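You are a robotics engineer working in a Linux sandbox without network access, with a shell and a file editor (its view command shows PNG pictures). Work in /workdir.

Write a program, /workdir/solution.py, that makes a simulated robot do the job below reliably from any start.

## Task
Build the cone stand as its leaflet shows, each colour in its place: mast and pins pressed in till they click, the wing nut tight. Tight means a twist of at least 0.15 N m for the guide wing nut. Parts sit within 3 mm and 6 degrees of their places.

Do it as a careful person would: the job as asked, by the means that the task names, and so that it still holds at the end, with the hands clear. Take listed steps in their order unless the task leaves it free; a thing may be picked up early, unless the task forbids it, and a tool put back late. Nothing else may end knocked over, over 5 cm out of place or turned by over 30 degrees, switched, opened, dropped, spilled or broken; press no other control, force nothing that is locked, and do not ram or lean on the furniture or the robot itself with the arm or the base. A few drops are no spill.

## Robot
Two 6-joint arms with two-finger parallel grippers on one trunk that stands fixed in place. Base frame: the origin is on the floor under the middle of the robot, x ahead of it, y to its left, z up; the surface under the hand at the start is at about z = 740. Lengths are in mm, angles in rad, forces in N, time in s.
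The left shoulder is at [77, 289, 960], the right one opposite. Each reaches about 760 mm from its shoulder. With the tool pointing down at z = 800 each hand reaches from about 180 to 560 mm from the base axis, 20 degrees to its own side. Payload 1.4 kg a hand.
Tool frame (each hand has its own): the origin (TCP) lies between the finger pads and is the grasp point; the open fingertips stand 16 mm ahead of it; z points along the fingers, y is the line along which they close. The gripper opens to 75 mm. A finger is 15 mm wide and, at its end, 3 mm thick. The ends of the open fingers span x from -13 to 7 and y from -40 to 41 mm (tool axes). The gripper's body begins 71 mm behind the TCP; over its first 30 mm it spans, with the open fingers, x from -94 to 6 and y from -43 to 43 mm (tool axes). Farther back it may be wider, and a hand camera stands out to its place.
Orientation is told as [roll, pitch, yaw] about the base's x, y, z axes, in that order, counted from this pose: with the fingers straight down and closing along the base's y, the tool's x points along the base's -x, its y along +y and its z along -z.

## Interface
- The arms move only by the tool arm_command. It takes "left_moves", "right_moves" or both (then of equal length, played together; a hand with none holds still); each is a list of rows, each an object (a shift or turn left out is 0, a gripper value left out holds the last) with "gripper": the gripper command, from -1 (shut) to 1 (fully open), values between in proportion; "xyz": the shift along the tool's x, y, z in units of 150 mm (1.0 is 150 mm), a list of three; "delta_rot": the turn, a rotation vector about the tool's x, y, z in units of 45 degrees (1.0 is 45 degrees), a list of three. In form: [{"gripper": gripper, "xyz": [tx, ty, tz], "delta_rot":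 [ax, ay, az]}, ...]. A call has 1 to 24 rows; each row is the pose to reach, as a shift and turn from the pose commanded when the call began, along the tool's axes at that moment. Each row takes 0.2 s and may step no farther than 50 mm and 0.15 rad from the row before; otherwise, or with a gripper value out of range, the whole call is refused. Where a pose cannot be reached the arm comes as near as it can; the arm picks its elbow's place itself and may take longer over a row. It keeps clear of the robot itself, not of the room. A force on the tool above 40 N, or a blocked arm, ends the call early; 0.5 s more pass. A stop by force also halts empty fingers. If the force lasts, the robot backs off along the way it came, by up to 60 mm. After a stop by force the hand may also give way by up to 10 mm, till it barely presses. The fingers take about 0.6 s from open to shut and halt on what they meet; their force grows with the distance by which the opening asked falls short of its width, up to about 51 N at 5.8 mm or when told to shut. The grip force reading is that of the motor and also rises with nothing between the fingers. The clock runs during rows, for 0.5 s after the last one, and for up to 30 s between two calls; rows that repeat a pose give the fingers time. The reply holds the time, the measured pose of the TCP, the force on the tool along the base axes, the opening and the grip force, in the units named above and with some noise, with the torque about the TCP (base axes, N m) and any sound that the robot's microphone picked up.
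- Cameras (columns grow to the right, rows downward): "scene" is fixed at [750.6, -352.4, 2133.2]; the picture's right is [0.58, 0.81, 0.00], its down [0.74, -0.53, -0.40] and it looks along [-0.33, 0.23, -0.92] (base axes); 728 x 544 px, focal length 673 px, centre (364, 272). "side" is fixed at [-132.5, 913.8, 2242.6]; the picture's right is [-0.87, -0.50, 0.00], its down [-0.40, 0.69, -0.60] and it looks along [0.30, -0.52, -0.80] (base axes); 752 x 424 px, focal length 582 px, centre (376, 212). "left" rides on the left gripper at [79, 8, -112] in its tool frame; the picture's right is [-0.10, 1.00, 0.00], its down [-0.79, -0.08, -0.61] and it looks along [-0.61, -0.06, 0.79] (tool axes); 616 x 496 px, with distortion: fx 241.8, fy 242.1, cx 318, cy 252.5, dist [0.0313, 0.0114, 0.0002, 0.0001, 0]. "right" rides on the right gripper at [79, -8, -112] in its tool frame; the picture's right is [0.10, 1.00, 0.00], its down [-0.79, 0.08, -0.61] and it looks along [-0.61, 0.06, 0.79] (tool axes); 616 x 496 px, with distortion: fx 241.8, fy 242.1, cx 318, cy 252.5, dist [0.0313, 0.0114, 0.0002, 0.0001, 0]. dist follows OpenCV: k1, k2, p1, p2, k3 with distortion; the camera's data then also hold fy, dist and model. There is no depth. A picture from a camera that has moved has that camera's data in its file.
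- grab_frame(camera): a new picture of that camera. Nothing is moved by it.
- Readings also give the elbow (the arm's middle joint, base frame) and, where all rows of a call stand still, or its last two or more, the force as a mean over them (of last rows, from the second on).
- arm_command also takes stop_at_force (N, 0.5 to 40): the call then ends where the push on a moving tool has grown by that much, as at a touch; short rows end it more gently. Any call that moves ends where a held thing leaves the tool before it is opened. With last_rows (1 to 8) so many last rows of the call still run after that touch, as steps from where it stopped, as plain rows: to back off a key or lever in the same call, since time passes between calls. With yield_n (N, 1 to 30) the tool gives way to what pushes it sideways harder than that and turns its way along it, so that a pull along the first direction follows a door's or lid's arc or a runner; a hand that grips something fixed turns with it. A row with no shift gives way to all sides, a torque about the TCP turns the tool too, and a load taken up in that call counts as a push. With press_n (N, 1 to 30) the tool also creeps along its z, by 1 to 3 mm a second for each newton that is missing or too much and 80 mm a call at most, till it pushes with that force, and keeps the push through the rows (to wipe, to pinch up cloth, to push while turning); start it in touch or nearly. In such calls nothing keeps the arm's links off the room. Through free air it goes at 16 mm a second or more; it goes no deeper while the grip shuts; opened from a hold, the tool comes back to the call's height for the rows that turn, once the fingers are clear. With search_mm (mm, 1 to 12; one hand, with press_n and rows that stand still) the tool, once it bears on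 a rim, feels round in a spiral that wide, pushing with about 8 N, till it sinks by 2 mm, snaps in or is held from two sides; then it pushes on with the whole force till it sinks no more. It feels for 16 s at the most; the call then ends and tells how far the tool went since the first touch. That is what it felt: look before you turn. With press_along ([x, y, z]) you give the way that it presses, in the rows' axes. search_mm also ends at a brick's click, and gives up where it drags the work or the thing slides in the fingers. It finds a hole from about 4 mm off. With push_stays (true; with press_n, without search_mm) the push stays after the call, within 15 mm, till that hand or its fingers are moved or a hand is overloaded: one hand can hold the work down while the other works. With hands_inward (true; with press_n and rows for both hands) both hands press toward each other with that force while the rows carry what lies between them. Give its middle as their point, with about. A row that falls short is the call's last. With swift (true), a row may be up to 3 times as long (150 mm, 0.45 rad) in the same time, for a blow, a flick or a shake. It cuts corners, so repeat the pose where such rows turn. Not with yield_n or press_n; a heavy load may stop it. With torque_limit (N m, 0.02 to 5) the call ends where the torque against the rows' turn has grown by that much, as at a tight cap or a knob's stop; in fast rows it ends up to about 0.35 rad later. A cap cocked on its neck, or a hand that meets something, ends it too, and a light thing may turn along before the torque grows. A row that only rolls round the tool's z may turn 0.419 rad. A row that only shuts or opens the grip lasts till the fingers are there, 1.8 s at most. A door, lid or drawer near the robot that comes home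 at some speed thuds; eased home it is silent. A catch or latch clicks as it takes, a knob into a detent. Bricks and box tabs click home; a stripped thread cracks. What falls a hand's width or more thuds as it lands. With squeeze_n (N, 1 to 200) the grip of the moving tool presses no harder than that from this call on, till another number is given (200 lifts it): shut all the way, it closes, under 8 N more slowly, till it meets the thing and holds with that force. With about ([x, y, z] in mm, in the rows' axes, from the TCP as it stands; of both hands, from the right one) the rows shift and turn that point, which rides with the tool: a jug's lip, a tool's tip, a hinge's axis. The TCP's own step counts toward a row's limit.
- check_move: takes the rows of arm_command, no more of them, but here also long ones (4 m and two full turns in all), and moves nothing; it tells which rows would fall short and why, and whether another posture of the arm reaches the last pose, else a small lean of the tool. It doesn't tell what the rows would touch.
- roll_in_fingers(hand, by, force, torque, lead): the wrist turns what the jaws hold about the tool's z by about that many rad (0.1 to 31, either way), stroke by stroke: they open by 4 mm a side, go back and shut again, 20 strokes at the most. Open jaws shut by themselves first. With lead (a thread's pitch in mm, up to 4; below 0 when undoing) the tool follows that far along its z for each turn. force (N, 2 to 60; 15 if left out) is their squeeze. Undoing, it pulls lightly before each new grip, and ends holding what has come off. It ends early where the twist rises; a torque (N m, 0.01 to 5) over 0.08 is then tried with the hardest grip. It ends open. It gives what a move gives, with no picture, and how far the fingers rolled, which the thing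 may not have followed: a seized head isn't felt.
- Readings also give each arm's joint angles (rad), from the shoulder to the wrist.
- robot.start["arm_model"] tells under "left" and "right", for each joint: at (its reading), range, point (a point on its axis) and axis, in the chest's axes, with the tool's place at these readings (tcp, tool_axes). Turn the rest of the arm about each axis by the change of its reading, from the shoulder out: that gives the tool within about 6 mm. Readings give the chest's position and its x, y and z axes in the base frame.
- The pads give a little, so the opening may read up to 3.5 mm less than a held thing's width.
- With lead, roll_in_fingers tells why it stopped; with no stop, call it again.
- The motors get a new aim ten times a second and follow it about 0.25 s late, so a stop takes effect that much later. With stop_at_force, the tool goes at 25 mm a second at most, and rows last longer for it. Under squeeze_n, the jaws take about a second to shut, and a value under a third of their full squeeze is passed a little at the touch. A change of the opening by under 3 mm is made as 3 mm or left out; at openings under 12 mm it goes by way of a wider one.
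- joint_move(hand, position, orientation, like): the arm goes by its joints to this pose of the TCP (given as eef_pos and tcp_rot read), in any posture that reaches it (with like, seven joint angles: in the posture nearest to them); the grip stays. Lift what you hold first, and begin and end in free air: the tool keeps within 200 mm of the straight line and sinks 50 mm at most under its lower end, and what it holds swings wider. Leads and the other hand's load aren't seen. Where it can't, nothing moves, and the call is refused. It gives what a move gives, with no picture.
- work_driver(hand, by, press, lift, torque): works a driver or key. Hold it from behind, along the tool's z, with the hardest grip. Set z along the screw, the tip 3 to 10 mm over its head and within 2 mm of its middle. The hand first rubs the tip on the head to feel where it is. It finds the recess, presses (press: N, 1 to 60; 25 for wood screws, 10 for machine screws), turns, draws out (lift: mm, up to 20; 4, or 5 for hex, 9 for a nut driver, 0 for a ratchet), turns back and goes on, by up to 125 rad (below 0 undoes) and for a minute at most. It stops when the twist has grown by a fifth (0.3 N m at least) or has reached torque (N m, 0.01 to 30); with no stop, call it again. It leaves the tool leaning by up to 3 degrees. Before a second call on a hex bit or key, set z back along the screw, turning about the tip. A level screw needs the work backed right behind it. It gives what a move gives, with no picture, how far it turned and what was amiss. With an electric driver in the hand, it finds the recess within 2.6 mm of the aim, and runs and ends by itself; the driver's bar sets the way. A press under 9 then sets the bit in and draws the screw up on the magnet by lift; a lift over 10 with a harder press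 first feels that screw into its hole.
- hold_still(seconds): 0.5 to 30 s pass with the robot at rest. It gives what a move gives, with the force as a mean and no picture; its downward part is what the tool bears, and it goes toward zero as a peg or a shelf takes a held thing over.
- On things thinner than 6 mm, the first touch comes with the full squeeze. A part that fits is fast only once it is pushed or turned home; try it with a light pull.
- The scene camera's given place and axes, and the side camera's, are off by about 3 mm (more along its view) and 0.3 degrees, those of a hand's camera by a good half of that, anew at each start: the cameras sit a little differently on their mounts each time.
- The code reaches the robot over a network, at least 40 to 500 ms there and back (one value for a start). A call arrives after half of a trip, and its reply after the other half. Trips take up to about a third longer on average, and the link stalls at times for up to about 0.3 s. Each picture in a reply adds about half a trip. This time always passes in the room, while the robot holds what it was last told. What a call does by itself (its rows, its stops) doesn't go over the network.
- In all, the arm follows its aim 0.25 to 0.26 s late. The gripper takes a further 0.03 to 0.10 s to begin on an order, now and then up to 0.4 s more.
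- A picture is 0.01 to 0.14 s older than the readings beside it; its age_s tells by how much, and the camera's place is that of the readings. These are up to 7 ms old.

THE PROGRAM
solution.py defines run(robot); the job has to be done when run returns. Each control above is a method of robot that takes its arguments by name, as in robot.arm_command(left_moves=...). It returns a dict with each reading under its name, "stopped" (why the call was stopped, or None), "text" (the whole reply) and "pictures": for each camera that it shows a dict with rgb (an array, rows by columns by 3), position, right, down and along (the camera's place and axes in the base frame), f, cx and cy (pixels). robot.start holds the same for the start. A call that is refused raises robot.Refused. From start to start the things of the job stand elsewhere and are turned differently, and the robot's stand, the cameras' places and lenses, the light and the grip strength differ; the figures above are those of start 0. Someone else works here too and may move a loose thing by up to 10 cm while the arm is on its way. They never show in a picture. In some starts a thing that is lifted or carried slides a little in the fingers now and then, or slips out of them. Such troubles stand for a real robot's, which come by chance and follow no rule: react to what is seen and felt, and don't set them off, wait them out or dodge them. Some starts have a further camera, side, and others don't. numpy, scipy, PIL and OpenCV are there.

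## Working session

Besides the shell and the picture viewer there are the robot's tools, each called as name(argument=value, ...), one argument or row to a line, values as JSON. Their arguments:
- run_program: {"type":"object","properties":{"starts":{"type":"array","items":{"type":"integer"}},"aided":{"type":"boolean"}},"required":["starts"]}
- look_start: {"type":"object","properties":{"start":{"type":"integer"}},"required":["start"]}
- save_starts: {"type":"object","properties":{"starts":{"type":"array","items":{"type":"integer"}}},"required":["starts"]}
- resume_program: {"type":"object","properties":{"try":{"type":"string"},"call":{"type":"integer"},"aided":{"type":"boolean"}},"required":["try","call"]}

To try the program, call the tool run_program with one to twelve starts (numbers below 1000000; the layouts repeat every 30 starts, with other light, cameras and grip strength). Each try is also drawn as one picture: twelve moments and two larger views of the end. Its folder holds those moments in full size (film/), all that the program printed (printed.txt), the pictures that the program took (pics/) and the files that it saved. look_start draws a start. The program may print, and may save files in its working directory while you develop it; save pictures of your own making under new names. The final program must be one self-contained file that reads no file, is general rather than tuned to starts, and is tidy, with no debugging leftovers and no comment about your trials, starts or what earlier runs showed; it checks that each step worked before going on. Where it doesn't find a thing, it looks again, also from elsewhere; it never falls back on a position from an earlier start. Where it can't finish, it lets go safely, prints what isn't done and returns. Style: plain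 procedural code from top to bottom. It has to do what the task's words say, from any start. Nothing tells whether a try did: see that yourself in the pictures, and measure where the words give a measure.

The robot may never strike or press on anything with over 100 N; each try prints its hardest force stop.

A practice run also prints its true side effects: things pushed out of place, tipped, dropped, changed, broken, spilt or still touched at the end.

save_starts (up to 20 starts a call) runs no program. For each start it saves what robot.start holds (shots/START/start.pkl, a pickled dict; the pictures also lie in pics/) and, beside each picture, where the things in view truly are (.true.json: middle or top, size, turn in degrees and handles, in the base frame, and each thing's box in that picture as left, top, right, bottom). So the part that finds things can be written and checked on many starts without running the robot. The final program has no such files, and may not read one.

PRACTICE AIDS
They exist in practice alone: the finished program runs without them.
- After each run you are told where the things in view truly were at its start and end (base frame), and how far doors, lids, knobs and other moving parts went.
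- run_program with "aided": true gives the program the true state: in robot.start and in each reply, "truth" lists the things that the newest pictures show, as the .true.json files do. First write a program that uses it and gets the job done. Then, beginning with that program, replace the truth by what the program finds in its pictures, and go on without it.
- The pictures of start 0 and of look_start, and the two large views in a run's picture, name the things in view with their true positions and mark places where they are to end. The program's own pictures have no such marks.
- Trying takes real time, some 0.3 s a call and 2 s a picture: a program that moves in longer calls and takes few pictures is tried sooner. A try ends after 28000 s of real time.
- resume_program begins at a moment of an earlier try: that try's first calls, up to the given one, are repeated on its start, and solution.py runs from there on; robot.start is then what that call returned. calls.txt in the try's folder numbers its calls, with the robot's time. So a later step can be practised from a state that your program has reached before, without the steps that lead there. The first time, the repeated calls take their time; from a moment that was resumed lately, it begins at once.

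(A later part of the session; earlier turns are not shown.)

```bash
cd /workdir; cat src/g_job.py src/h_nut.py src/i_run.py
```

```text
# ---------------------------------------------------------------- picking up

def set_grip(arm, opening, rows=1, **options):
    return command(arm, np.tile(arm.q + arm.lead, (rows, 1)), opening, **options)


def grasp_pose(hold):
    """The tool's pose for this hold, and whether the fingertips are on the floor in it."""
    how, T = hold.how, pose(hold.thing)
    tool = T @ hold.pick @ how.poses[hold.grip]
    lift = floor_lift(hold.thing, T, tool, how.openings[hold.grip])
    return shift(z=lift) @ tool, lift > 1


def find_load(arm, picture):
    """Follows a load that has slid far between the fingers, or has swung about the line between their tips."""
    thing, pivot = arm.load, shift(*arm.grip_point)
    x, z = np.mgrid[-24:25:2, -24:25:2].reshape(2, -1)
    angles = np.arange(-90, 91, 3) * DEG
    tried = np.vstack([shift(x, 0, z), pivot @ turn(Y, angles) @ inverse(pivot)]) @ thing.local
    handicaps = np.r_[np.minimum(np.hypot(x, z) / 50, 0.08), 0.14 + 0 * angles]
    skins = apply(tried, thing.model.skin)
    held = ((abs(skins[..., X] + 3) < 12) & (abs(skins[..., Z]) < 16) & (abs(skins[..., Y]) > 0.4 * arm.width - 2)).any(1)
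    mark_taken(picture, ())
    scores = match([picture], thing.model, pose(arm.tool) @ tried, 1.5) - handicaps - ~held
    log('  load %.2f' % scores.max(), show(tried[scores.argmax()] @ inverse(thing.local)))
    if handicaps[scores.argmax()] and scores.max() > 0.25:
        thing.local = tried[scores.argmax()]
        loosen(thing, doubt((2, 0, 2), (0, 3, 0)), inverse(thing.local) @ pivot)


def check_load(arm, picture=None):
    """Looks where the thing sits in the fingers, in which it may have slid, and at what lies round it."""
    thing, gripped = arm.load, inverse(arm.nominal)
    picture = picture or photograph(arm.hand)[0]
    loosen(thing, doubt((0.25, 0.1, 0.25), (0.1, 0.3, 0.2)), gripped)
    quality, amount = fit([picture], [thing], trial=True).get(thing, (1, 0))
    if quality < 0.6:
        kept = thing.local
        find_load(arm, picture)
        home_in(thing, [picture], doubt((3, 0.3, 3), (1, 5, 2)), gripped)
        if np.prod(fit([picture], [thing], trial=True).get(thing, (0, 0))) < quality * amount:
            thing.local = kept
    review([picture])
    log('in hand', show(thing.local @ gripped), sig(thing, arm.tool))


def close_on(hold):
    """Reaches for the thing, keeping an eye on it, and shuts the fingers on it."""
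    thing, arm, how = hold.thing, hold.arm, hold.how
    world.work = thing
    make_way(arm)
    arm.opening = opening = how.openings[hold.grip]
    planned, on_floor = grasp_pose(hold)
    travel(arm, joints_at(arm, planned @ shift(z=-REACH_IN)), opening)
    for back in (14, 2):
        picture, = photograph(arm.hand)
        seen = review([picture])
        log('moved', show(inverse(planned) @ grasp_pose(hold)[0]), sig(thing, arm.tool))
        if thing not in seen and not thing.built:
            lose(thing, 'is not where it was')
        if np.linalg.norm(pose_step(inverse(planned) @ grasp_pose(hold)[0]) / doubt(8, 10)) > 1:
            raise Trouble(f'the {thing.kind} has moved')
        glide(arm, grasp_pose(hold)[0] @ shift(z=-back))
    settle(arm, grasp_pose(hold)[0], np.zeros(3), np.array([1.8, 1.8, how.leeway]))
    if on_floor:
        glide(arm, shift(z=-2) @ grasp_pose(hold)[0], 3, touching=True)
    arm.width, arm.nominal = how.widths[hold.grip], inverse(how.poses[hold.grip])
    arm.grip_point = np.array([0, 0, how.aheads[hold.grip]])
    log('off', show(inverse(grasp_pose(hold)[0]) @ pose(arm.tool)))
    set_grip(arm, how.pinch, squeeze_n=how.squeeze)


def draw_back(arm, opening):
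    set_grip(arm, opening)
    glide(arm, pose(arm.tool) @ shift(z=-REACH_IN), 7)


def grasp(hold):
    thing, arm, how = hold.thing, hold.arm, hold.how
    close_on(hold)
    if not -4 < arm.opening - (how.pinch or arm.width) < 2.5:
        draw_back(arm, how.openings[hold.grip])
        lose(thing, 'was missed by the fingers')
    arm.load, thing.model = thing, MODELS.get('held ' + thing.kind, thing.model)
    attach(thing, arm.tool, hold.pick)
    loosen(thing, doubt((0.4, 3, 0.4), (5, 0.5, 3)), inverse(arm.nominal))
    return arm


def pick_up(hold):
    """Lifts the thing clear, and farther if it has slid down in the fingers on the way."""
    thing, arm = hold.thing, grasp(hold)
    wanted = middle_of(thing)[Z] + lift_for(thing)
    glide(arm, shift(z=lift_for(thing)) @ pose(arm.tool), 5)
    thing.perch, thing.caught = None, False
    assume(thing, arm.tool, arm.nominal, doubt((50, 0.3, 50), (0.7, 90, 1)), inverse(arm.nominal))
    check_load(arm)
    if middle_of(thing)[Z] < wanted - 8:
        glide(arm, shift(z=wanted - middle_of(thing)[Z]) @ pose(arm.tool), 5)
        check_load(arm)


def let_go(arm):
    """Eases off, opens the fingers and draws them back."""
    push(arm, 0)
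    thing, arm.load = arm.load, None
    attach(thing, None)
    thing.model = MODELS[thing.kind]
    draw_back(arm, arm.width + LET_GO)
    return thing


def lay_down(arm, T):
    travel(arm, joints_at(arm, shift(z=20) @ T @ inverse(arm.load.local)))
    check_load(arm)
    for height in (6, -1):
        glide(arm, shift(z=height) @ T @ inverse(arm.load.local), 4, touching=height < 0)
    return let_go(arm)


def hold_for_laying(arm, T):
    return present_hold(arm, T, HANDLING[arm.load.kind].alike, [shift(z=25)], 0.5)


def put_away(arm):
    """Lays the load on the first free spot that the hand can bring it to."""
    for spot in free_spots(arm.load):
        for T, *_ in resting_poses(arm.load, spot):
            hold = hold_for_laying(arm, T)
            if hold:
                return lay_down(arm, T @ hold.turn)
    raise Trouble(f'there is no place to lay the {arm.load.kind} down')


def take(seat):
    """Gets a part into a hand that can bring it to the seat, by way of the table if need be.
    Returns the arm, and notes in the seat by which turn it suits the grip."""
    for _ in range(4):
        if not any(arm.load for arm in world.arms.values()):
            hold = plan_pick(take_stock(seat.kind), seat)
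            log('PLAN', seat.kind, hold.arm.hand, hold.grip, '%.1f' % hold.cost, show(grasp_pose(hold)[0]))
            pick_up(hold)
        arm = next(arm for arm in world.arms.values() if arm.load)
        onward = present_hold(arm, seat_pose(seat), seat.turns[arm.hand], seat.moves, 0)
        if onward:
            seat.turn = onward.turn
            return arm
        plans = (plan_stop(arm.load, lambda T, _: hold_for_laying(arm, T), seat, caution) for caution in (1, 0.5, 0))
        hold, T = next(filter(None, plans), (None, None))
        if not hold:
            break
        log('STOP', show(T))
        thing = lay_down(arm, T @ hold.turn)
        thing.last_seen = middle_of(thing)
        examine(thing, thing.last_seen, 30)
    raise Trouble(f'no good grip on the {seat.kind}')


# ---------------------------------------------------------------- putting in place

def tool_over(arm, seat, height, aside=(0, 0)):
    """The tool's pose that holds its load so high over the seat."""
    return seat_pose(seat) @ shift(*aside, height) @ seat.turn @ inverse(arm.load.local)


def tip_of(thing):
    return np.array([[0, 0, thing.model.skin[:, Z].min()]])


def offset_from(seat, thing):
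    """Where the thing's lower end is, counted from where it belongs."""
    return (apply(inverse(seat_pose(seat)) @ pose(thing), tip_of(thing)) - tip_of(thing))[0]


def aim(arm, seat, height, aside=(0, 0), slack=0.8):
    settle(arm, tool_over(arm, seat, height, aside), apply(arm.load.local, tip_of(arm.load))[0], np.array([slack, slack, 2.5]))


# A soft arm slides forward as it meets something, so the tries close round a seat begin behind it.
ASIDE = np.vstack([[0, 0, 0], 1.4 * round_about(6)[[3, 4, 2, 5, 1, 0]],
                   2.8 * round_about(10)[[5, 7, 3, 6, 4, 8, 2, 9, 1, 0]]])[:, :2] - (0.6, 0)


def hover(arm, seat):
    """Brings the load over its seat, and down to just above where it enters."""
    height = HANDLING[seat.kind].entry
    make_way(arm)
    travel(arm, joints_at(arm, tool_over(arm, seat, height + 16)))
    for above, slack in ((8, 3.0), (4, HANDLING[seat.kind].slack)):
        check_load(arm)
        log('rel', offset_from(seat, arm.load), sig(arm.load, seat.parent))
        if np.linalg.norm(offset_from(seat, arm.load)[:2]) > 25:
            raise Trouble('the stand has moved')
        aim(arm, seat, height + above, ASIDE[0], slack)
    checkpoint('above ' + arm.load.kind)


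def watch(arm):
    """Has the other hand's camera look at the load's lower end from the side."""
    point = apply(pose(arm.load), tip_of(arm.load))[0]
    own = unit(pose(world.cameras[arm.hand])[:3, 3] - point)
    picture = look_at(world.arms[OTHER[arm.hand]], point, 150, [own], steep=0.4)
    if picture:
        check_load(arm, picture)


def sink(arm, seat, aside, force, bottom=-1.0):
    """Slides the load down as far as a push of this force takes it. Returns its height over the seat."""
    height = offset_from(seat, arm.load)[Z]
    entry = HANDLING[seat.kind].entry
    drop = max(height - entry, 1.5) + 2.5
    while height > bottom:
        drop = min(height + 4, drop)
        glide(arm, tool_over(arm, seat, height - drop, aside), 4, touching=True)
        free = height - offset_from(seat, arm.load)[Z] > 0.6 * drop
        if not free:
            push(arm, force, 1)
        if not free and force > 5:
            push(arm, 0)
        before, (*aside, height) = height, offset_from(seat, arm.load)
        drop = 5 if height > entry - 4 else 15 if free and height > 25 else 10
        log('   sink', np.r_[aside, height])
        if before - height < 2:
            break
    return height


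def lower(arm, seat, enough, force=3.0, bottom=-1.0):
    """Lowers the load to its seat. Where it catches, it is lifted a little and tried again close by."""
    height = sink(arm, seat, ASIDE[0], force, bottom)
    for count, aside in enumerate(ASIDE):
        if height < enough:
            return
        glide(arm, shift(z=4) @ pose(arm.tool), 4)
        if count in (0, 7):
            loosen(seat.parent, doubt(0, (0.7, 0.7, 0)) * (seat.parent is not world.base))
            watch(arm)
            log('rel', offset_from(seat, arm.load), sig(arm.load, seat.parent))
        aim(arm, seat, offset_from(seat, arm.load)[Z], aside, 0.6)
        height = sink(arm, seat, aside, force, bottom)
    draw_out(arm, seat)
    raise Trouble(f'the {seat.kind} does not go into its place')


def draw_out(arm, seat):
    glide(arm, shift(z=HANDLING[seat.kind].entry + 12 - offset_from(seat, arm.load)[Z]) @ pose(arm.tool), 5)


def find_caught(thing, seat, pictures):
    """Looks for a part that has caught somewhere over its seat, so that it can be taken off again."""
    heights = np.repeat(np.arange(2, HANDLING[seat.kind].entry + 8, 2.0), 150)
    steps = world.random.normal(size=(len(heights), 6)) * doubt((2, 2, 1), (10, 10, 0))
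    tried = shift(z=heights) @ seat.local @ step_pose(steps)
    for picture in pictures:
        mark_taken(picture, ())
    put(thing, tried[match(pictures, thing.model, pose(seat.parent) @ tried, 2).argmax()], doubt(1, 3), seat.parent)
    score = home_in(thing, pictures, doubt(1.5, (5, 5, 1)))
    quality, amount = fit(pictures[-1:], [thing]).get(thing, (0, 0))
    log('CAUGHT?', '%.2f/%.0f' % (quality, amount), show(inverse(seat_pose(seat)) @ pose(thing)))
    attach(thing, None)
    thing.caught = score > 0.25 and quality > 0.53 and amount > 20
    return thing.caught


def confirm(arm, thing, seat, clicked=False):
    """Checks that the thing has come to rest in its seat: by its edges in one picture, or else by its colour in several.
    From then on it is a landmark."""
    sigmas = doubt((0.4, 0.4, 0.5), 1) if clicked else doubt((0.6, 0.6, 4), 1.5)
    pictures, colours, clear_view = [], [], False
    for steep in (None, 0.8, 0.5):
        put(thing, seat.local, sigmas, seat.parent)
        picture = look_from_near(middle_of(thing), 170, steep=steep) if steep else photograph(arm.hand)[0]
        if not picture:
            continue
        mark_taken(picture, ())
        pictures.append(picture)
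        colours.append(colour_match(picture, thing.model, pose(thing)[None])[0])
        home_in(thing, [picture], sigmas)
        quality, amount = fit([picture]).get(thing, (0, 0))
        log('CONFIRM', thing.kind, '%.2f/%.0f %.2f' % (quality, amount, colours[-1]), show(inverse(seat_pose(seat)) @ pose(thing)), sig(thing, seat.parent))
        if quality > 0.53 and amount > 20 and np.linalg.norm(offset_from(seat, thing)) < 5:
            break
        clear_view |= amount > 60
    else:
        if (clear_view or np.mean(colours) < -0.1) and not clicked:
            if find_caught(thing, seat, pictures):
                raise Trouble(f'the {seat.kind} has caught on its way down')
            lose(thing, 'has not come to rest in its place')
        put(thing, seat.local, sigmas, seat.parent)
    thing.built, thing.perch = True, None
    return thing


# ---------------------------------------------------------------- the steps

def press_home(arm, seat, clicks):
    """Presses ever harder till one more click is heard."""
    for force in (13, 17, 21, 25, 29, 33):
        if world.clicks > clicks or push(arm, force)['stopped']:
            break
        if world.clicks == clicks and offset_from(seat, arm.load)[Z] < -13:
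            push(arm, 0)
            draw_out(arm, seat)
            check_load(arm)
            raise Trouble(f'the {seat.kind} has given way in the fingers')


def press_in(seat):
    """Mast and pins. One that does not click is left standing in its socket, and pressed again with a fresh grip."""
    arm = take(seat)
    hover(arm, seat)
    clicks = world.clicks
    lower(arm, seat, 0.72 * HANDLING[seat.kind].entry, 8, 5)
    for count in range(3):
        press_home(arm, seat, clicks)
        thing = let_go(arm)
        if world.clicks > clicks:
            return confirm(arm, thing, seat, clicked=True)
        checkpoint('no click')
        thing.perch = Record(parent=seat.parent, local=shift(z=5) @ seat.local)
        put_on_perch(thing)
        if count < 2:
            arm = grasp(plan_pick([thing], seat))
            world.variety += 0.4
    raise Trouble(f'the {seat.kind} does not click')


def slip_on(seat):
    """Parts that only have to be slid down to their seat."""
    how = HANDLING[seat.kind]
    low = make_seat(seat.kind, seat.parent, shift(z=how.short) @ seat.local)
    arm = take(low)
    hover(arm, low)
    if how.short:
        glide(arm, tool_over(arm, low, 11), 8)
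        check_load(arm)
        aim(arm, low, 8, ASIDE[0])
    lower(arm, low, how.enough)
    return confirm(arm, let_go(arm), seat)


def slide_collar(seat):
    """The hand can only follow the collar down the mast if it leans well back. So it lets the collar turn in a light grip."""
    collar = next(thing for thing in world.things if thing.kind == 'collar')
    leaning = np.array([hold[0] for hold in grips([(0, 0, 9)], range(56, 80, 2), 10, 26, 0)])
    top = make_seat('collar', seat.parent, shift(z=COLLAR_SLIDE) @ seat.local)

    def way_down(arm, T, spin, stop):
        """The leaning grip with the most room from the top of the mast to so high over the seat, or None."""
        costs = holds_at(arm, collar, T @ shift(z=stop), spin[None], shift(z=np.linspace(20, COLLAR_SLIDE - stop, 5)),
                         leaning, np.full(len(leaning), 26 + LET_GO), 0.5).costs
        return leaning[costs.argmin()] if np.isfinite(costs.min()) else None

    for stop in (0, 15, 30, 60):
        top.turns = {hand: np.array([spin for spin in spins(4) if way_down(arm, seat_pose(seat), spin, stop) is not None])
                     for hand, arm in world.arms.items()}
        if any(np.isfinite(holds.costs).any() for holds in seat_holds(collar, top, 0.5).values()):
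            break
    arm = take(top)
    hover(arm, top)
    lower(arm, top, 8)
    low = make_seat('collar', seat.parent, shift(z=stop) @ seat.local)
    low.turn = top.turn
    grip = way_down(arm, seat_pose(seat), low.turn, stop)
    if grip is None:
        draw_out(arm, top)
        raise Trouble('no room to lead the collar down')
    log('stop', stop, 'grip', show(grip), 'had', show(inverse(collar.local)))
    set_grip(arm, 0, squeeze_n=4)
    pivot = shift(*arm.grip_point)
    lean = pose_step(collar.local @ grip)[4]
    glide(arm, pose(arm.tool) @ pivot @ turn(Y, lean) @ inverse(pivot), 5, touching=True)
    collar.local, arm.nominal = pivot @ turn(Y, -lean) @ inverse(pivot) @ collar.local, inverse(grip)
    loosen(collar, doubt((1.5, 0, 1.5), (0, 3, 0)), grip)
    check_load(arm)
    log('rel', offset_from(low, collar))
    checkpoint('pivoted')
    lower(arm, low, 25)
    return confirm(arm, let_go(arm), seat)


COLLAR_SLIDE = 156.0


# ---------------------------------------------------------------- the wing nut
# No hand can stand upright over the stud, so the hand leans and swings round it, a quarter of a turn at a time.

THREAD = 1.0
ROUND_WINGS = 48.0
TIGHT = 0.42  # N m as read, the friction of the joints included


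def about_stud(seat, tool, angles):
    """The tool's poses as it turns about the stud."""
    return seat_pose(seat) @ turn(Z, angles) @ inverse(seat_pose(seat)) @ tool


def start_thread(seat):
    """Sets the nut on the stud and turns it in as far as the wrist goes. A light pull tells whether the thread has taken."""
    seat.turns = dict.fromkeys(SIDE, spins(36))
    seat.moves = [shift(z=8), shift(z=21), turn(Z, -20 * DEG) @ shift(z=5), turn(Z, -40 * DEG) @ shift(z=5)]
    arm = take(seat)
    hover(arm, seat)
    watch(arm)
    make_way(arm)
    for aside in ASIDE:
        aim(arm, seat, 11, aside, 0.6)
        checkpoint('aimed')
        sink(arm, seat, aside, 3, 5)
        tools = about_stud(seat, pose(arm.tool), -np.arange(0, 91, 5) * DEG)
        tools = tools[np.cumprod(reach_room(arm, tools) > 0.02) > 0]
        tools = tools[np.cumprod(hand_gaps(arm, tools, arm.opening, (arm.load, *known('washer', 'mast'))) > 0) > 0]
        if len(tools):
            play(arm, joints_at(arm, tools), touching=True, force=3)
        push(arm, 0)
        low = offset_from(seat, arm.load)
        glide(arm, shift(z=7) @ pose(arm.tool), 3, touching=True)
        log('PULL', 5 * len(tools), low, offset_from(seat, arm.load))
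        if offset_from(seat, arm.load)[Z] < low[Z] + 3.5:
            nut = let_go(arm)
            attach(nut, seat.parent)
            nut.built = True
            return
    raise Trouble('the nut does not take the thread')


def turning_tools(seat, pitch, yaws):
    """The tool's poses with the fingers on both sides of the nut, and their lower corners just over the washer."""
    return shift(*seat_pose(seat)[:3, 3]) @ turn(Z, yaws) @ tool_pose((8, 0, 2.5), 0, pitch) @ shift(-6, 0, -16)


def plan_strokes(nut, seat):
    """The arm and pitch for the longest stroke, up to a quarter of a turn, and the yaws along it."""
    yaws, plans = np.arange(120, -121, -5) * DEG, []
    for arm in world.arms.values():
        for pitch in np.arange(35, 71, 2.5) * DEG:
            tools = turning_tools(seat, pitch, yaws)
            room = reach_room(arm, tools)
            gaps = np.zeros(len(yaws))
            if (room > 0.02).any():
                gaps[room > 0.02] = hand_gaps(arm, tools[room > 0.02], ROUND_WINGS, (nut,), other=False)
            costs = np.where(gaps > 0, 0.08 / (abs(room) + 0.03) + 2 / (abs(gaps) + 2), np.inf)
            plans += [(costs[i:i + count].max() + (19 - count) / 2 + abs(pitch - 0.9) + world.variety * world.random.random(),
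                       arm, pitch, yaws[i:i + count]) for count in range(9, 20) for i in range(len(yaws) - count)]
    cost, arm, pitch, yaws = min(plans, key=lambda plan: plan[0])
    if np.isinf(cost):
        raise Trouble('no hand gets round the nut')
    log('STROKES', arm.hand, '%.2f' % cost, pitch / DEG, yaws[[0, -1]] / DEG)
    return arm, pitch, yaws


def yaw_of(arm):
    across = pose(arm.tool)[:3, Y]
    return np.arctan2(-across[X], across[Y])


def twist_on(arm, seat):
    """The torque with which the nut holds the hand back."""
    return (arm.moment + np.cross((pose(arm.tool) - seat_pose(seat))[:3, 3] / 1000, arm.force))[Z]


def release_nut(arm):
    """Fingers that have met over the hub are lifted out from between the wings before they open."""
    if arm.opening < 1.5:
        glide(arm, shift(z=18) @ pose(arm.tool), 6)
    set_grip(arm, ROUND_WINGS)


def grip_nut(arm, tool, squeeze):
    """Returns whether the fingers have found the nut, if need be a little lower down."""
    for drop in (0, 1.5, 3):
        settle(arm, shift(z=-drop) @ tool, np.zeros(3), np.array([2.5, 2.5, 1.3]), 3)
        set_grip(arm, 0, squeeze_n=squeeze)
        if arm.opening > 1.5:
            return True
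        release_nut(arm)
    return False


def tighten(arm, seat, tool_at, last):
    """Turns on little by little, in the hardest grip, as long as the nut is stiff. Returns whether it is tight."""
    set_grip(arm, 0, squeeze_n=200)
    twists = [0.0]
    for yaw in np.arange(yaw_of(arm) - DEG, last - 3 * DEG, -1.5 * DEG):
        play(arm, joints_at(arm, tool_at(np.array([yaw, yaw]))), touching=True)
        twists.append(twist_on(arm, seat))
        log('   twist %.2f at %.1f of %.1f w %.1f' % (twists[-1], yaw_of(arm) / DEG, yaw / DEG, arm.opening))
        if np.mean(twists[-2:]) > TIGHT:
            return True
        if len(twists) > 5 and np.mean(twists[-3:]) < 0.17:
            break
    return False


def stroke(arm, seat, tool_at, last, firm):
    """Turns the nut to the last yaw, more slowly in a firm grip, or till it is tight. Returns whether it is."""
    for _ in range(8):
        if yaw_of(arm) < last + 4 * DEG or arm.opening < 1.5:
            break
        yaws = np.unique(np.maximum(yaw_of(arm) - (2 if firm else 5) * DEG * np.arange(1, 20), last))[::-1]
        reply = play(arm, joints_at(arm, tool_at(np.r_[yaws, yaws[-1]])), touching=True, torque_limit=0.18)
        log('   stroke w %.1f twist %.2f at %.0f of %.0f' % (arm.opening, twist_on(arm, seat), yaw_of(arm) / DEG, last / DEG), firm, reply['stopped'])
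        if 'torque grew' in reply['text'] or twist_on(arm, seat) > 0.24:
            firm = True
            if tighten(arm, seat, tool_at, last):
                return True
    return False


def find_on_stud(nut, seat, picture):
    """Finds how high the nut stands and how it is turned."""
    tried = (shift(z=np.arange(0, 9, 0.5))[:, None] @ turn(Z, np.arange(0, 180, 6) * DEG)).reshape(-1, 4, 4)
    mark_taken(picture, ())
    scores = edge_match(picture, nut.model, seat_pose(seat) @ tried, 1)
    put(nut, seat.local @ tried[scores.argmax()], doubt(0.5, (1, 1, 5)), seat.parent)
    log('ON STUD %.2f' % scores.max(), show(tried[scores.argmax()]))


def turn_tight(nut, seat):
    """A light grip runs the nut down. For the last turns it is a firm one."""
    arm, pitch, yaws = plan_strokes(nut, seat)
    wings = np.arctan2(pose(nut)[Y, X], pose(nut)[X, X])
    first = yaws[np.argmin(np.maximum(abs(np.sin(2 * (yaws[:-3] - wings))), 0.3))]
    free_turns = offset_from(seat, nut)[Z] / THREAD - 2

    def tool_at(angles):
        return turning_tools(seat, pitch, angles)

    make_way(arm)
    arm.opening = ROUND_WINGS
    travel(arm, joints_at(arm, shift(z=28) @ tool_at(first)), ROUND_WINGS)
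    review(photograph(arm.hand))
    glide(arm, tool_at(first), 6)
    checkpoint('round')
    landmarks, tight = [thing for thing in known() if thing is not nut], False
    for count in range(60):
        if count % 2 == 0:
            fit(photograph(arm.hand), landmarks)
        if not grip_nut(arm, tool_at(first), 12 if free_turns > 0 else 200):
            nut.built = False
            lose(nut, 'is no longer on the stud')
        tight = stroke(arm, seat, tool_at, yaws[-1], free_turns <= 0)
        if tight:
            checkpoint('tight')
            push(arm, 0)
        release_nut(arm)
        if tight:
            break
        free_turns, first = free_turns - (first - yaw_of(arm)) / (2 * np.pi), yaws[0]
        play(arm, joints_at(arm, tool_at(np.r_[np.linspace(yaw_of(arm), first, 14)[1:], first])))
    picture, = photograph(arm.hand)
    glide(arm, shift(z=28) @ pose(arm.tool), 6)
    find_on_stud(nut, seat, picture)
    if not tight or offset_from(seat, nut)[Z] > 3:
        raise Trouble('the nut is not tight on the washer')


def screw_on(seat):
    nut = next(thing for thing in world.things if thing.kind == 'nut')
    if not nut.built:
        start_thread(seat)
    checkpoint('started')
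    turn_tight(nut, seat)
    return nut


# ---------------------------------------------------------------- the job

def do(step, kind, parent, x, y, z):
    """Carries out a step and returns the part. After a mishap it begins anew, with more and more variety in the choice of grips."""
    for attempt in range(7):
        world.variety = 0.4 * attempt
        try:
            return step(make_seat(kind, parent, shift(x, y, z)))
        except Trouble as trouble:
            print(f'{kind}: {trouble}')
            log('TROUBLE', trouble)
            checkpoint('trouble')
    raise Trouble(f'the {kind} is not in its place')


def build():
    base = world.base
    mast = do(press_in, 'mast', base, 75, 0, 11)
    do(slide_collar, 'collar', mast, 0, 0, 34)
    pins = [do(press_in, 'pin', base, 0, y, 20) for y in PIN_PLACES]
    for kinds, height in ((('dish',) * 3, 8), (('pad',) * 3, 11), (('holder',) * 3, 24), (CONE_COLOURS, 17)):
        for kind, pin in zip(kinds, pins):
            do(slip_on, kind, pin, 0, 0, height)
    do(slip_on, 'guide', mast, 0, 0, MAST_LENGTH)
    do(slip_on, 'washer', mast, 0, 0, MAST_LENGTH + 12)
    do(screw_on, 'nut', mast, 0, 0, MAST_LENGTH + 14)


def run(robot):
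    set_up(robot)
    try:
        survey()
        build()
        print('The cone stand is built.')
    except Trouble as trouble:
        print(f'Not done: {trouble}, and the steps after it are left out.')
    for arm in sorted(world.arms.values(), key=lambda arm: arm.load is None):
        try:
            if arm.load:
                put_away(arm)
            fold(arm)
        except Trouble as trouble:
            print(f'The {arm.hand} hand is not clear: {trouble}.')
```

```bash
cd /workdir; ls runs/036_start62 | grep -v '^o[0-9]' | head -80; grep -n -E "STEP|TROUBLE|OVER|STROKES|ON STUD|PULL" runs/036_start62/log.txt | head -100; cat dev/x16.py
```

```text
calls.txt
ck_0018.bin
ck_0055.bin
ck_0065.bin
ck_0108.bin
ck_0117.bin
ck_0126.bin
ck_0146.bin
ck_0160.bin
ck_0175.bin
ck_0212.bin
ck_0230.bin
ck_0247.bin
ck_0264.bin
ck_0278.bin
ck_0298.bin
ck_0313.bin
ck_0318.bin
ck_0344.bin
ck_0360.bin
ck_0382.bin
ck_0392.bin
ck_0407.bin
ck_0421.bin
ck_0437.bin
ck_0450.bin
ck_0467.bin
ck_0481.bin
ck_0499.bin
ck_0513.bin
ck_0529.bin
ck_0541.bin
ck_0559.bin
ck_0574.bin
ck_0590.bin
ck_0605.bin
ck_0625.bin
ck_0640.bin
ck_0658.bin
ck_0667.bin
ck_0687.bin
ck_0696.bin
ck_0716.bin
ck_0784.bin
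ck_0789.bin
ck_0798.bin
ck_0802.bin
ck_1002.bin
ck_1006.bin
ck_1011.bin
ck_1099.bin
film
film.png
log.txt
pics
printed.txt
solution.py
tape.pkl
36:[18] STEP mast
114:[65] STEP collar
222:[126] STEP pin
281:[160] STEP pin
371:[212] STEP pin
432:[247] STEP dish
493:[278] STEP dish
559:[313] STEP dish
567:[318] TROUBLE the dish is not where it was
643:[360] STEP pad
703:[392] STEP pad
759:[421] STEP pad
814:[450] STEP holder
874:[481] STEP holder
934:[513] STEP holder
989:[541] STEP gold
1053:[574] STEP blue
1113:[605] STEP white
1178:[640] STEP guide
1232:[667] STEP washer
1287:[696] STEP nut
1318:[716] TROUBLE the nut was missed by the fingers
1445:[795] PULL 50 [-0.79  1.16  5.26] [-1.03  0.81  5.51]
1450:[798] STROKES right 0.90 57.5 [ 75. -15.]
1793:[1006] ON STUD 0.28 [0. 0. 0.] [  0.   0. 102.]
1796:[1008] OVER
1797:[1008] STROKES right 0.82 57.5 [ 75. -15.]
_do,_set_up,_survey=do,set_up,survey
def do(*s):
    DEV.k+=1
    if DEV.k<=len(world.done): return world.done[DEV.k-1]
    log('STEP',s[1]); r=_do(*s); world.done.append(r); checkpoint('done '+s[1]); return r
def set_up(robot):
    if not hasattr(world,'base'): _set_up(robot)
def survey():
    if not hasattr(world,'done'): _survey(); world.done=[]; checkpoint('survey')
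def body(robot):
    DEV.k=0; DEV.cap=1500; real_run(robot)
    if len(world.done)==20:
        global TIGHT
        photograph('scene'); log('OVER'); TIGHT=1.3; DEV.cap=DEV.n+90
        K=lambda k:[x for x in world.things if x.kind==k][0]
        try: turn_tight(K('nut'),make_seat('nut',K('mast'),shift(z=229)))
        except RuntimeError: pass
```

```bash
cd /workdir; sed -n '1740,1900p' runs/036_start62/log.txt | cut -c1-170; tail -5 runs/036_start62/log.txt; cat runs/036_start62/printed.txt | tail -20 | cut -c1-600
```

```text
[978]    twist 0.24 at 50.7 of 49.7 w 34.1
[979]     r 2  t 2007.5 [576.8, -36.5, 987.9] F [6.0, 0.3, 0.9] M [0.02, 0.1, 0.19] w 34.1 53.0
[979]    twist 0.20 at 49.5 of 48.2 w 34.1
[980]     r 2  t 2008.8 [576.7, -36.4, 987.8] F [6.3, 1.4, -0.2] M [0.13, 0.05, 0.21] w 34.4 52.9
[980]    twist 0.22 at 47.7 of 46.7 w 34.4
[981]     r 2  t 2010.0 [576.7, -36.5, 987.7] F [5.6, 0.9, 0.9] M [0.11, 0.09, 0.25] w 34.4 53.4
[981]    twist 0.26 at 46.3 of 45.2 w 34.4
[982]     r 2  t 2011.2 [576.9, -36.4, 987.5] F [5.3, 0.3, 2.2] M [-0.03, 0.12, 0.32] w 34.4 53.4
[982]    twist 0.33 at 45.0 of 43.7 w 34.4
[983]     r 2  t 2012.3 [576.8, -36.6, 987.6] F [5.6, 0.4, 0.8] M [-0.03, 0.12, 0.25] w 34.4 52.8
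[983]    twist 0.26 at 43.3 of 42.2 w 34.4
[984]     r 2  t 2013.5 [576.7, -36.6, 987.4] F [3.3, -0.6, -0.1] M [0.04, 0.12, 0.3] w 34.4 53.5
[984]    twist 0.31 at 42.1 of 40.7 w 34.4
[985]     r 2  t 2014.8 [576.6, -36.7, 987.4] F [6.7, 1.8, 1.5] M [-0.01, 0.0, 0.26] w 34.4 53.0
[985]    twist 0.27 at 40.3 of 39.2 w 34.4
[986]     r 2  t 2016.0 [576.2, -36.7, 987.4] F [5.3, 1.1, 0.2] M [-0.03, 0.04, 0.18] w 34.4 53.1
[986]    twist 0.19 at 38.8 of 37.7 w 34.4
[987]     r 2  t 2017.2 [575.7, -36.9, 987.5] F [9.9, 3.4, 2.0] M [0.09, 0.18, 0.33] w 34.4 53.0
[987]    twist 0.34 at 37.4 of 36.2 w 34.4
[988]     r 2  t 2018.4 [576.0, -36.9, 987.4] F [1.2, -1.3, -0.2] M [0.05, -0.02, 0.29] w 34.4 53.3
[988]    twist 0.29 at 35.8 of 34.7 w 34.4
[989]     r 2  t 2019.5 [575.7, -37.0, 987.6] F [2.6, -0.6, 0.2] M [0.1, -0.01, 0.26] w 34.4 53.1
[989]    twist 0.27 at 34.1 of 33.2 w 34.4
[990]     r 2  t 2020.7 [575.8, -37.0, 987.4] F [4.4, 0.3, 0.4] M [0.04, -0.03, 0.27] w 34.4 53.6
[990]    twist 0.28 at 33.2 of 31.7 w 34.4
[991]     r 2  t 2021.9 [575.7, -37.0, 987.2] F [1.1, -0.9, -0.6] M [0.09, 0.11, 0.31] w 34.4 53.0
[991]    twist 0.31 at 31.6 of 30.2 w 34.4
[992]     r 2  t 2023.2 [575.7, -37.0, 987.4] F [6.8, 0.9, 1.0] M [0.05, 0.1, 0.29] w 34.4 53.1
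[992]    twist 0.30 at 30.1 of 28.7 w 34.4
[993]     r 2  t 2024.4 [575.6, -37.0, 987.4] F [1.9, -0.8, 0.7] M [0.11, 0.02, 0.27] w 34.4 52.7
[993]    twist 0.27 at 28.5 of 27.2 w 34.4
[994]     r 2  t 2025.6 [575.5, -37.1, 987.5] F [3.8, 1.3, 0.3] M [0.07, -0.08, 0.35] w 34.4 53.0
[994]    twist 0.35 at 27.0 of 25.7 w 34.4
[995]     r 2  t 2026.8 [575.4, -37.1, 987.5] F [1.6, -1.1, 0.4] M [0.06, -0.05, 0.36] w 34.4 52.6
[995]    twist 0.36 at 25.7 of 24.2 w 34.4
[996]     r 2  t 2028.0 [575.2, -37.2, 987.6] F [2.7, -0.1, 0.3] M [0.04, -0.08, 0.36] w 34.4 52.7
[996]    twist 0.36 at 24.6 of 22.7 w 34.4
[997]     r 2  t 2029.3 [574.9, -37.1, 987.5] F [0.5, -2.3, 0.0] M [0.08, -0.07, 0.35] w 34.4 52.8
[997]    twist 0.36 at 22.9 of 21.2 w 34.4
[998]     r 2  t 2030.5 [574.9, -37.0, 987.4] F [-1.6, -3.4, -0.2] M [0.03, -0.05, 0.37] w 34.4 53.0
[998]    twist 0.38 at 21.6 of 19.7 w 34.4
[999]     r 2  t 2031.6 [575.0, -36.9, 987.4] F [-3.6, -3.6, -0.4] M [0.02, -0.07, 0.41] w 34.4 52.4
[999]    twist 0.41 at 20.1 of 18.2 w 34.4
[1000]     r 2  t 2032.8 [574.9, -36.9, 987.5] F [-4.1, -4.9, 0.1] M [0.07, -0.04, 0.39] w 34.4 52.9
[1000]    twist 0.40 at 18.6 of 16.7 w 34.4
[1001]     r 2  t 2034.0 [574.8, -36.9, 987.5] F [-3.3, -3.4, 0.1] M [0.06, -0.03, 0.42] w 34.4 52.7
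[1001]    twist 0.42 at 17.2 of 15.2 w 34.4
[1002]     r 2  t 2035.3 [574.7, -36.9, 987.7] F [-2.6, -4.7, 0.0] M [0.01, -0.09, 0.41] w 34.4 52.8
[1002]    twist 0.42 at 15.9 of 13.7 w 34.4
[1002] CHECKPOINT tight cpu 183 wall 7181
[1003]     r 3  t 2036.6 [575.0, -37.5, 987.8] F [-0.3, 0.0, -0.8] M [0.0, 0.03, -0.03] w 34.4 53.0
[1004]     r 1  t 2037.8 [575.0, -37.5, 987.8] F [-1.3, -0.6, -0.3] M [-0.01, 0.01, -0.09] w 48.4 0.1
[1006]     r 6  t 2040.2 [574.6, -39.2, 1009.4] F [-0.7, 0.8, -1.9] M [0.02, -0.07, -0.06] w 48.4 0.1
[1006] ON STUD 0.28 [0. 0. 0.] [  0.   0. 102.]
[1006] CHECKPOINT done nut cpu 184 wall 7209
[1007]     r 19  t 2044.9 [300.6, -395.2, 1135.4] F [2.5, -0.2, 3.2] M [-0.01, -0.09, -0.04] w 48.4 0.0
[1008] OVER
[1008] STROKES right 0.82 57.5 [ 75. -15.]
[1009]     r 19  t 2050.2 [573.1, -35.9, 1015.8] F [-2.8, -2.1, 0.0] M [0.02, 0.11, 0.07] w 48.4 0.1
[1010]   fit right guid:0.35/294 nut:0.77/118
[1011]     r 6  t 2052.7 [576.6, -37.9, 991.2] F [1.2, 1.5, 2.2] M [-0.05, 0.07, 0.01] w 48.4 0.1
[1011] CHECKPOINT round cpu 184 wall 7226
[1012]   fit right mast:0.73/36 guid:0.36/318 gold:0.69/8 wash:0.84/9
[1012]       off [0.11 1.23 2.55]
[1013]     r 2  t 2054.4 [577.2, -40.0, 986.4] F [-0.7, -0.4, 1.4] M [0.07, 0.03, 0.0] w 48.4 0.1
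[1013]       off [ 0.49 -0.28 -2.17]
[1014]     r 2  t 2055.6 [576.3, -39.7, 985.7] F [-0.8, 0.3, -0.5] M [-0.03, -0.03, -0.03] w 48.4 0.1
[1014]       off [-0.22 -0.21 -2.9 ]
[1015]     r 2  t 2056.8 [576.1, -39.7, 985.8] F [-0.3, 0.5, -0.9] M [0.01, 0.0, -0.02] w 48.4 0.0
[1016]     r 1 {'squeeze_n': 200} t 2058.4 [576.0, -39.8, 985.6] F [-2.1, -2.0, 0.2] M [0.03, 0.02, -0.04] w 34.4 52.8
[1017]     r 20 {'torque_limit': 0.18} t 2059.7 [575.0, -38.0, 985.7] F [0.8, 0.7, -0.4] M [-0.03, 0.05, -0.11] w 34.4 52.9 stopped in row 3 (right hand): the torque grew
[1017]    stroke w 34.4 twist -0.11 at 24 of -15 True stopped in row 3 (right hand): the torque grew by the amount asked; the commanded pose is now the measured one
[1018]     r 1 {'squeeze_n': 200} t 2060.6 [575.1, -38.3, 985.7] F [1.8, 2.1, 0.6] M [-0.01, 0.03, -0.06] w 34.4 52.9
[1019]     r 2  t 2061.8 [574.3, -37.5, 986.0] F [2.7, 0.9, -1.1] M [-0.02, -0.04, 0.16] w 34.4 52.9
[1019]    twist 0.16 at 24.0 of 23.2 w 34.4
[1020]     r 2  t 2063.0 [574.2, -37.5, 986.0] F [0.3, -2.4, -1.6] M [0.07, -0.07, 0.39] w 34.4 52.8
[1020]    twist 0.40 at 23.7 of 21.7 w 34.4
[1021]     r 2  t 2064.2 [574.0, -37.5, 985.9] F [2.0, -1.7, -0.9] M [0.05, -0.13, 0.44] w 34.4 52.8
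[1021]    twist 0.45 at 22.5 of 20.2 w 34.4
[1022]     r 2  t 2065.4 [574.1, -37.2, 985.7] F [-2.5, -3.9, 0.2] M [0.08, -0.12, 0.47] w 34.4 52.8
[1022]    twist 0.48 at 20.7 of 18.7 w 34.4
[1023]     r 2  t 2066.6 [574.2, -37.3, 985.7] F [-2.7, -4.3, -0.4] M [-0.02, -0.03, 0.44] w 34.4 53.3
[1023]    twist 0.45 at 19.6 of 17.2 w 34.4
[1024]     r 2  t 2067.7 [574.1, -37.2, 985.8] F [-4.2, -5.5, -1.0] M [-0.03, 0.0, 0.44] w 34.4 53.4
[1024]    twist 0.45 at 17.8 of 15.7 w 34.4
[1025]     r 2  t 2069.0 [574.0, -37.1, 986.0] F [-3.2, -3.9, -0.4] M [-0.03, 0.02, 0.44] w 34.4 53.4
[1025]    twist 0.45 at 16.3 of 14.2 w 34.4
[1026]     r 2  t 2070.2 [574.2, -37.0, 986.0] F [-4.6, -4.9, -0.4] M [0.03, -0.01, 0.47] w 34.4 52.7
[1026]    twist 0.48 at 15.0 of 12.7 w 34.4
[1027]     r 2  t 2071.4 [574.2, -37.0, 986.2] F [-4.1, -5.2, 0.1] M [0.01, 0.02, 0.47] w 34.4 52.6
[1027]    twist 0.48 at 13.8 of 11.2 w 34.4
[1028]     r 2  t 2072.5 [573.9, -36.6, 986.4] F [1.8, -2.3, -0.6] M [0.1, -0.02, 0.6] w 34.4 52.8
[1028]    twist 0.61 at 12.2 of 9.7 w 34.4
[1029]     r 2  t 2073.8 [574.0, -36.6, 986.2] F [-4.5, -5.2, 0.1] M [0.02, 0.04, 0.5] w 34.4 53.6
[1029]    twist 0.51 at 10.6 of 8.2 w 34.4
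[1030]     r 2  t 2075.0 [573.7, -36.7, 986.4] F [-1.9, -3.8, 0.8] M [-0.06, 0.16, 0.52] w 34.4 52.8
[1030]    twist 0.53 at 9.2 of 6.7 w 34.4
[1031]     r 2  t 2076.2 [574.0, -36.4, 986.3] F [-6.7, -7.1, -0.1] M [0.14, -0.14, 0.6] w 34.4 53.1
[1031]    twist 0.62 at 7.8 of 5.2 w 34.4
[1032]     r 2  t 2077.4 [573.8, -36.5, 986.6] F [-3.3, -4.9, -0.3] M [-0.01, -0.02, 0.54] w 34.4 52.8
[1032]    twist 0.55 at 6.4 of 3.7 w 34.4
[1033]     r 2  t 2078.6 [573.7, -36.4, 986.9] F [-3.0, -5.4, 0.9] M [0.03, -0.01, 0.56] w 34.4 53.3
[1033]    twist 0.58 at 4.9 of 2.2 w 34.4
[1034]     r 2  t 2079.7 [574.1, -36.4, 987.3] F [-3.9, -4.7, -0.4] M [-0.03, 0.05, 0.47] w 34.4 53.3
[1034]    twist 0.48 at 3.4 of 0.7 w 34.4
[1035]     r 2  t 2081.0 [574.4, -36.3, 987.4] F [-4.6, -5.4, 0.1] M [0.01, -0.07, 0.46] w 34.4 52.7
[1035]    twist 0.47 at 1.8 of -0.8 w 34.4
[1036]     r 2  t 2082.2 [574.3, -36.3, 987.8] F [-1.1, -3.1, 0.8] M [0.01, -0.01, 0.45] w 34.4 53.1
[1036]    twist 0.46 at 0.0 of -2.3 w 34.4
[1037]     r 2  t 2083.4 [574.4, -36.3, 987.8] F [-3.3, -4.9, -0.1] M [0.03, 0.08, 0.45] w 34.4 53.6
[1037]    twist 0.46 at -1.4 of -3.8 w 34.4
[1038]     r 2  t 2084.6 [574.1, -36.2, 987.9] F [-4.3, -6.4, 0.2] M [0.02, -0.08, 0.52] w 34.4 52.8
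[1038]    twist 0.53 at -3.0 of -5.3 w 34.4
[1039]     r 2  t 2085.8 [573.9, -36.1, 988.1] F [-3.4, -4.4, 0.4] M [0.07, 0.03, 0.42] w 34.4 52.8
[1039]    twist 0.43 at -4.5 of -6.8 w 34.4
[1040]     r 2  t 2087.1 [573.6, -36.0, 988.7] F [2.8, -2.5, -0.2] M [0.12, 0.1, 0.47] w 34.4 52.8
[1040]    twist 0.48 at -5.9 of -8.3 w 34.4
[1041]     r 2  t 2088.3 [573.9, -36.0, 988.6] F [-3.6, -6.0, 0.5] M [0.03, -0.02, 0.39] w 34.4 53.0
[1041]    twist 0.40 at -7.4 of -9.8 w 34.4
[1042]     r 2  t 2089.5 [574.1, -36.1, 989.0] F [-4.0, -5.4, 0.1] M [-0.04, 0.1, 0.33] w 34.1 52.5
[1042]    twist 0.34 at -9.3 of -11.3 w 34.1
[1043]     r 2  t 2090.7 [574.5, -36.1, 989.1] F [-5.0, -5.4, -0.8] M [0.07, 0.09, 0.27] w 34.1 52.3
[1043]    twist 0.28 at -11.3 of -12.8 w 34.1
[1044]     r 2  t 2091.9 [574.8, -36.2, 989.3] F [-2.5, -5.9, 0.4] M [-0.02, -0.01, 0.32] w 34.1 50.9
[1044]    twist 0.33 at -12.7 of -14.3 w 34.1
[1045]     r 2  t 2093.1 [575.2, -36.2, 989.8] F [-3.1, -6.4, -0.5] M [0.01, 0.04, 0.17] w 33.8 49.8
[1045]    twist 0.18 at -14.6 of -15.8 w 33.8
[1046]     r 2  t 2094.3 [575.5, -36.4, 990.0] F [-4.4, -6.4, -0.4] M [-0.19, 0.12, 0.2] w 33.5 49.3
[1046]    twist 0.20 at -15.8 of -17.3 w 33.5
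[1047]     r 1  t 2095.5 [573.7, -35.2, 989.9] F [-4.7, -4.6, -2.4] M [0.09, -0.06, 0.11] w 47.7 0.1
[1048]     r 14  t 2099.1 [577.2, -38.7, 989.6] F [-1.0, 1.0, -0.4] M [-0.06, 0.04, -0.06] w 47.7 0.0
[1048]       off [-0.4   0.01 -2.51]
[1049]     r 2  t 2100.3 [579.0, -39.0, 990.9] F [7.5, 2.9, 2.5] M [-0.02, -0.03, 0.03] w 47.7 0.1
[1049]       off [ 1.34 -0.28 -1.21]
[1050]     r 2  t 2101.5 [574.8, -38.5, 995.7] F [-3.3, -0.5, -2.5] M [0.0, -0.05, -0.01] w 47.7 0.0
[1050]       off [-2.09 -1.09  3.69]
[1051]     r 2  t 2102.7 [575.4, -36.9, 992.8] F [-0.5, -0.5, 0.0] M [-0.02, 0.05, -0.02] w 47.7 0.1
[1052]     r 1 {'squeeze_n': 200} t 2104.1 [575.4, -36.4, 992.8] F [0.9, -0.2, 1.6] M [-0.01, -0.06, -0.02] w 12.4 52.6
[1053]     r 20 {'torque_limit': 0.18} t 2105.5 [577.3, -36.4, 992.3] F [-0.8, 1.0, -2.3] M [0.01, 0.05, -0.16] w 12.4 53.1 stopped in row 3 (right hand): the torque grew
[1053]    stroke w 12.4 twist -0.16 at 73 of -15 True stopped in row 3 (right hand): the torque grew by the amount asked; the commanded pose is now the measured one
[1054]     r 1 {'squeeze_n': 200} t 2106.5 [578.2, -37.9, 991.9] F [-7.5, -0.9, -3.8] M [-0.06, -0.07, -0.14] w 12.4 52.8
[1055]     r 2  t 2107.7 [577.4, -36.3, 991.7] F [2.5, -0.4, 0.0] M [-0.01, -0.02, 0.11] w 12.4 52.8
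[1055]    twist 0.11 at 72.5 of 71.7 w 12.4
[1056]     r 2  t 2109.0 [577.3, -36.4, 991.8] F [8.8, 1.7, 1.4] M [-0.01, 0.11, 0.3] w 12.4 52.8
[1056]    twist 0.32 at 72.0 of 70.2 w 12.4
[1057]     r 2  t 2110.2 [577.2, -36.4, 991.5] F [8.2, 1.0, 2.0] M [-0.14, 0.19, 0.46] w 12.7 53.4
[1057]    twist 0.48 at 70.8 of 68.7 w 12.7
[1058]     r 2  t 2111.5 [577.2, -36.3, 991.1] F [2.3, -1.5, -0.2] M [-0.17, 0.27, 0.44] w 12.7 53.0
[1058]    twist 0.44 at 69.5 of 67.2 w 12.7
[1059]     r 2  t 2112.7 [577.3, -36.3, 991.2] F [7.8, 0.4, 1.6] M [-0.09, 0.17, 0.59] w 12.7 53.0
[1059]    twist 0.61 at 68.2 of 65.7 w 12.7
[1060]     r 2  t 2113.9 [577.1, -36.4, 990.9] F [8.3, 0.5, 1.8] M [0.01, 0.24, 0.49] w 12.7 53.0
[1060]    twist 0.51 at 66.4 of 64.2 w 12.7
[1061]     r 2  t 2115.1 [577.3, -36.4, 990.8] F [7.9, -0.5, 2.7] M [-0.04, 0.19, 0.59] w 12.7 53.6
[1061]    twist 0.61 at 65.5 of 62.7 w 12.7
[1062]     r 2  t 2116.2 [577.2, -36.5, 990.6] F [8.4, 0.6, 1.7] M [-0.09, 0.25, 0.61] w 12.7 53.5
[1062]    twist 0.63 at 63.9 of 61.2 w 12.7
[1063]     r 2  t 2117.5 [577.0, -36.3, 990.6] F [10.6, 2.6, 2.0] M [0.06, 0.16, 0.37] w 12.4 52.6
[1063]    twist 0.39 at 61.7 of 59.7 w 12.4
[1064]     r 2  t 2118.7 [577.3, -36.7, 990.1] F [8.2, -0.2, 2.0] M [-0.04, 0.2, 0.52] w 12.7 53.0
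[1064]    twist 0.54 at 61.0 of 58.2 w 12.7
[1097]     r 2  t 2158.1 [575.5, -36.4, 989.4] F [-3.7, -7.8, 0.5] M [0.48, -0.11, 1.08] w 13.0 53.4
[1097]    twist 1.09 at 13.1 of 8.7 w 13.0
[1098]     r 2  t 2159.5 [575.2, -36.4, 989.6] F [2.1, -3.7, 0.7] M [0.67, -0.16, 1.23] w 13.0 52.8
[1098]    twist 1.24 at 11.7 of 7.2 w 13.0
[1099] CHECKPOINT end cpu 185 wall 8270
dish: the dish is not where it was
nut: the nut was missed by the fingers
The cone stand is built.
```

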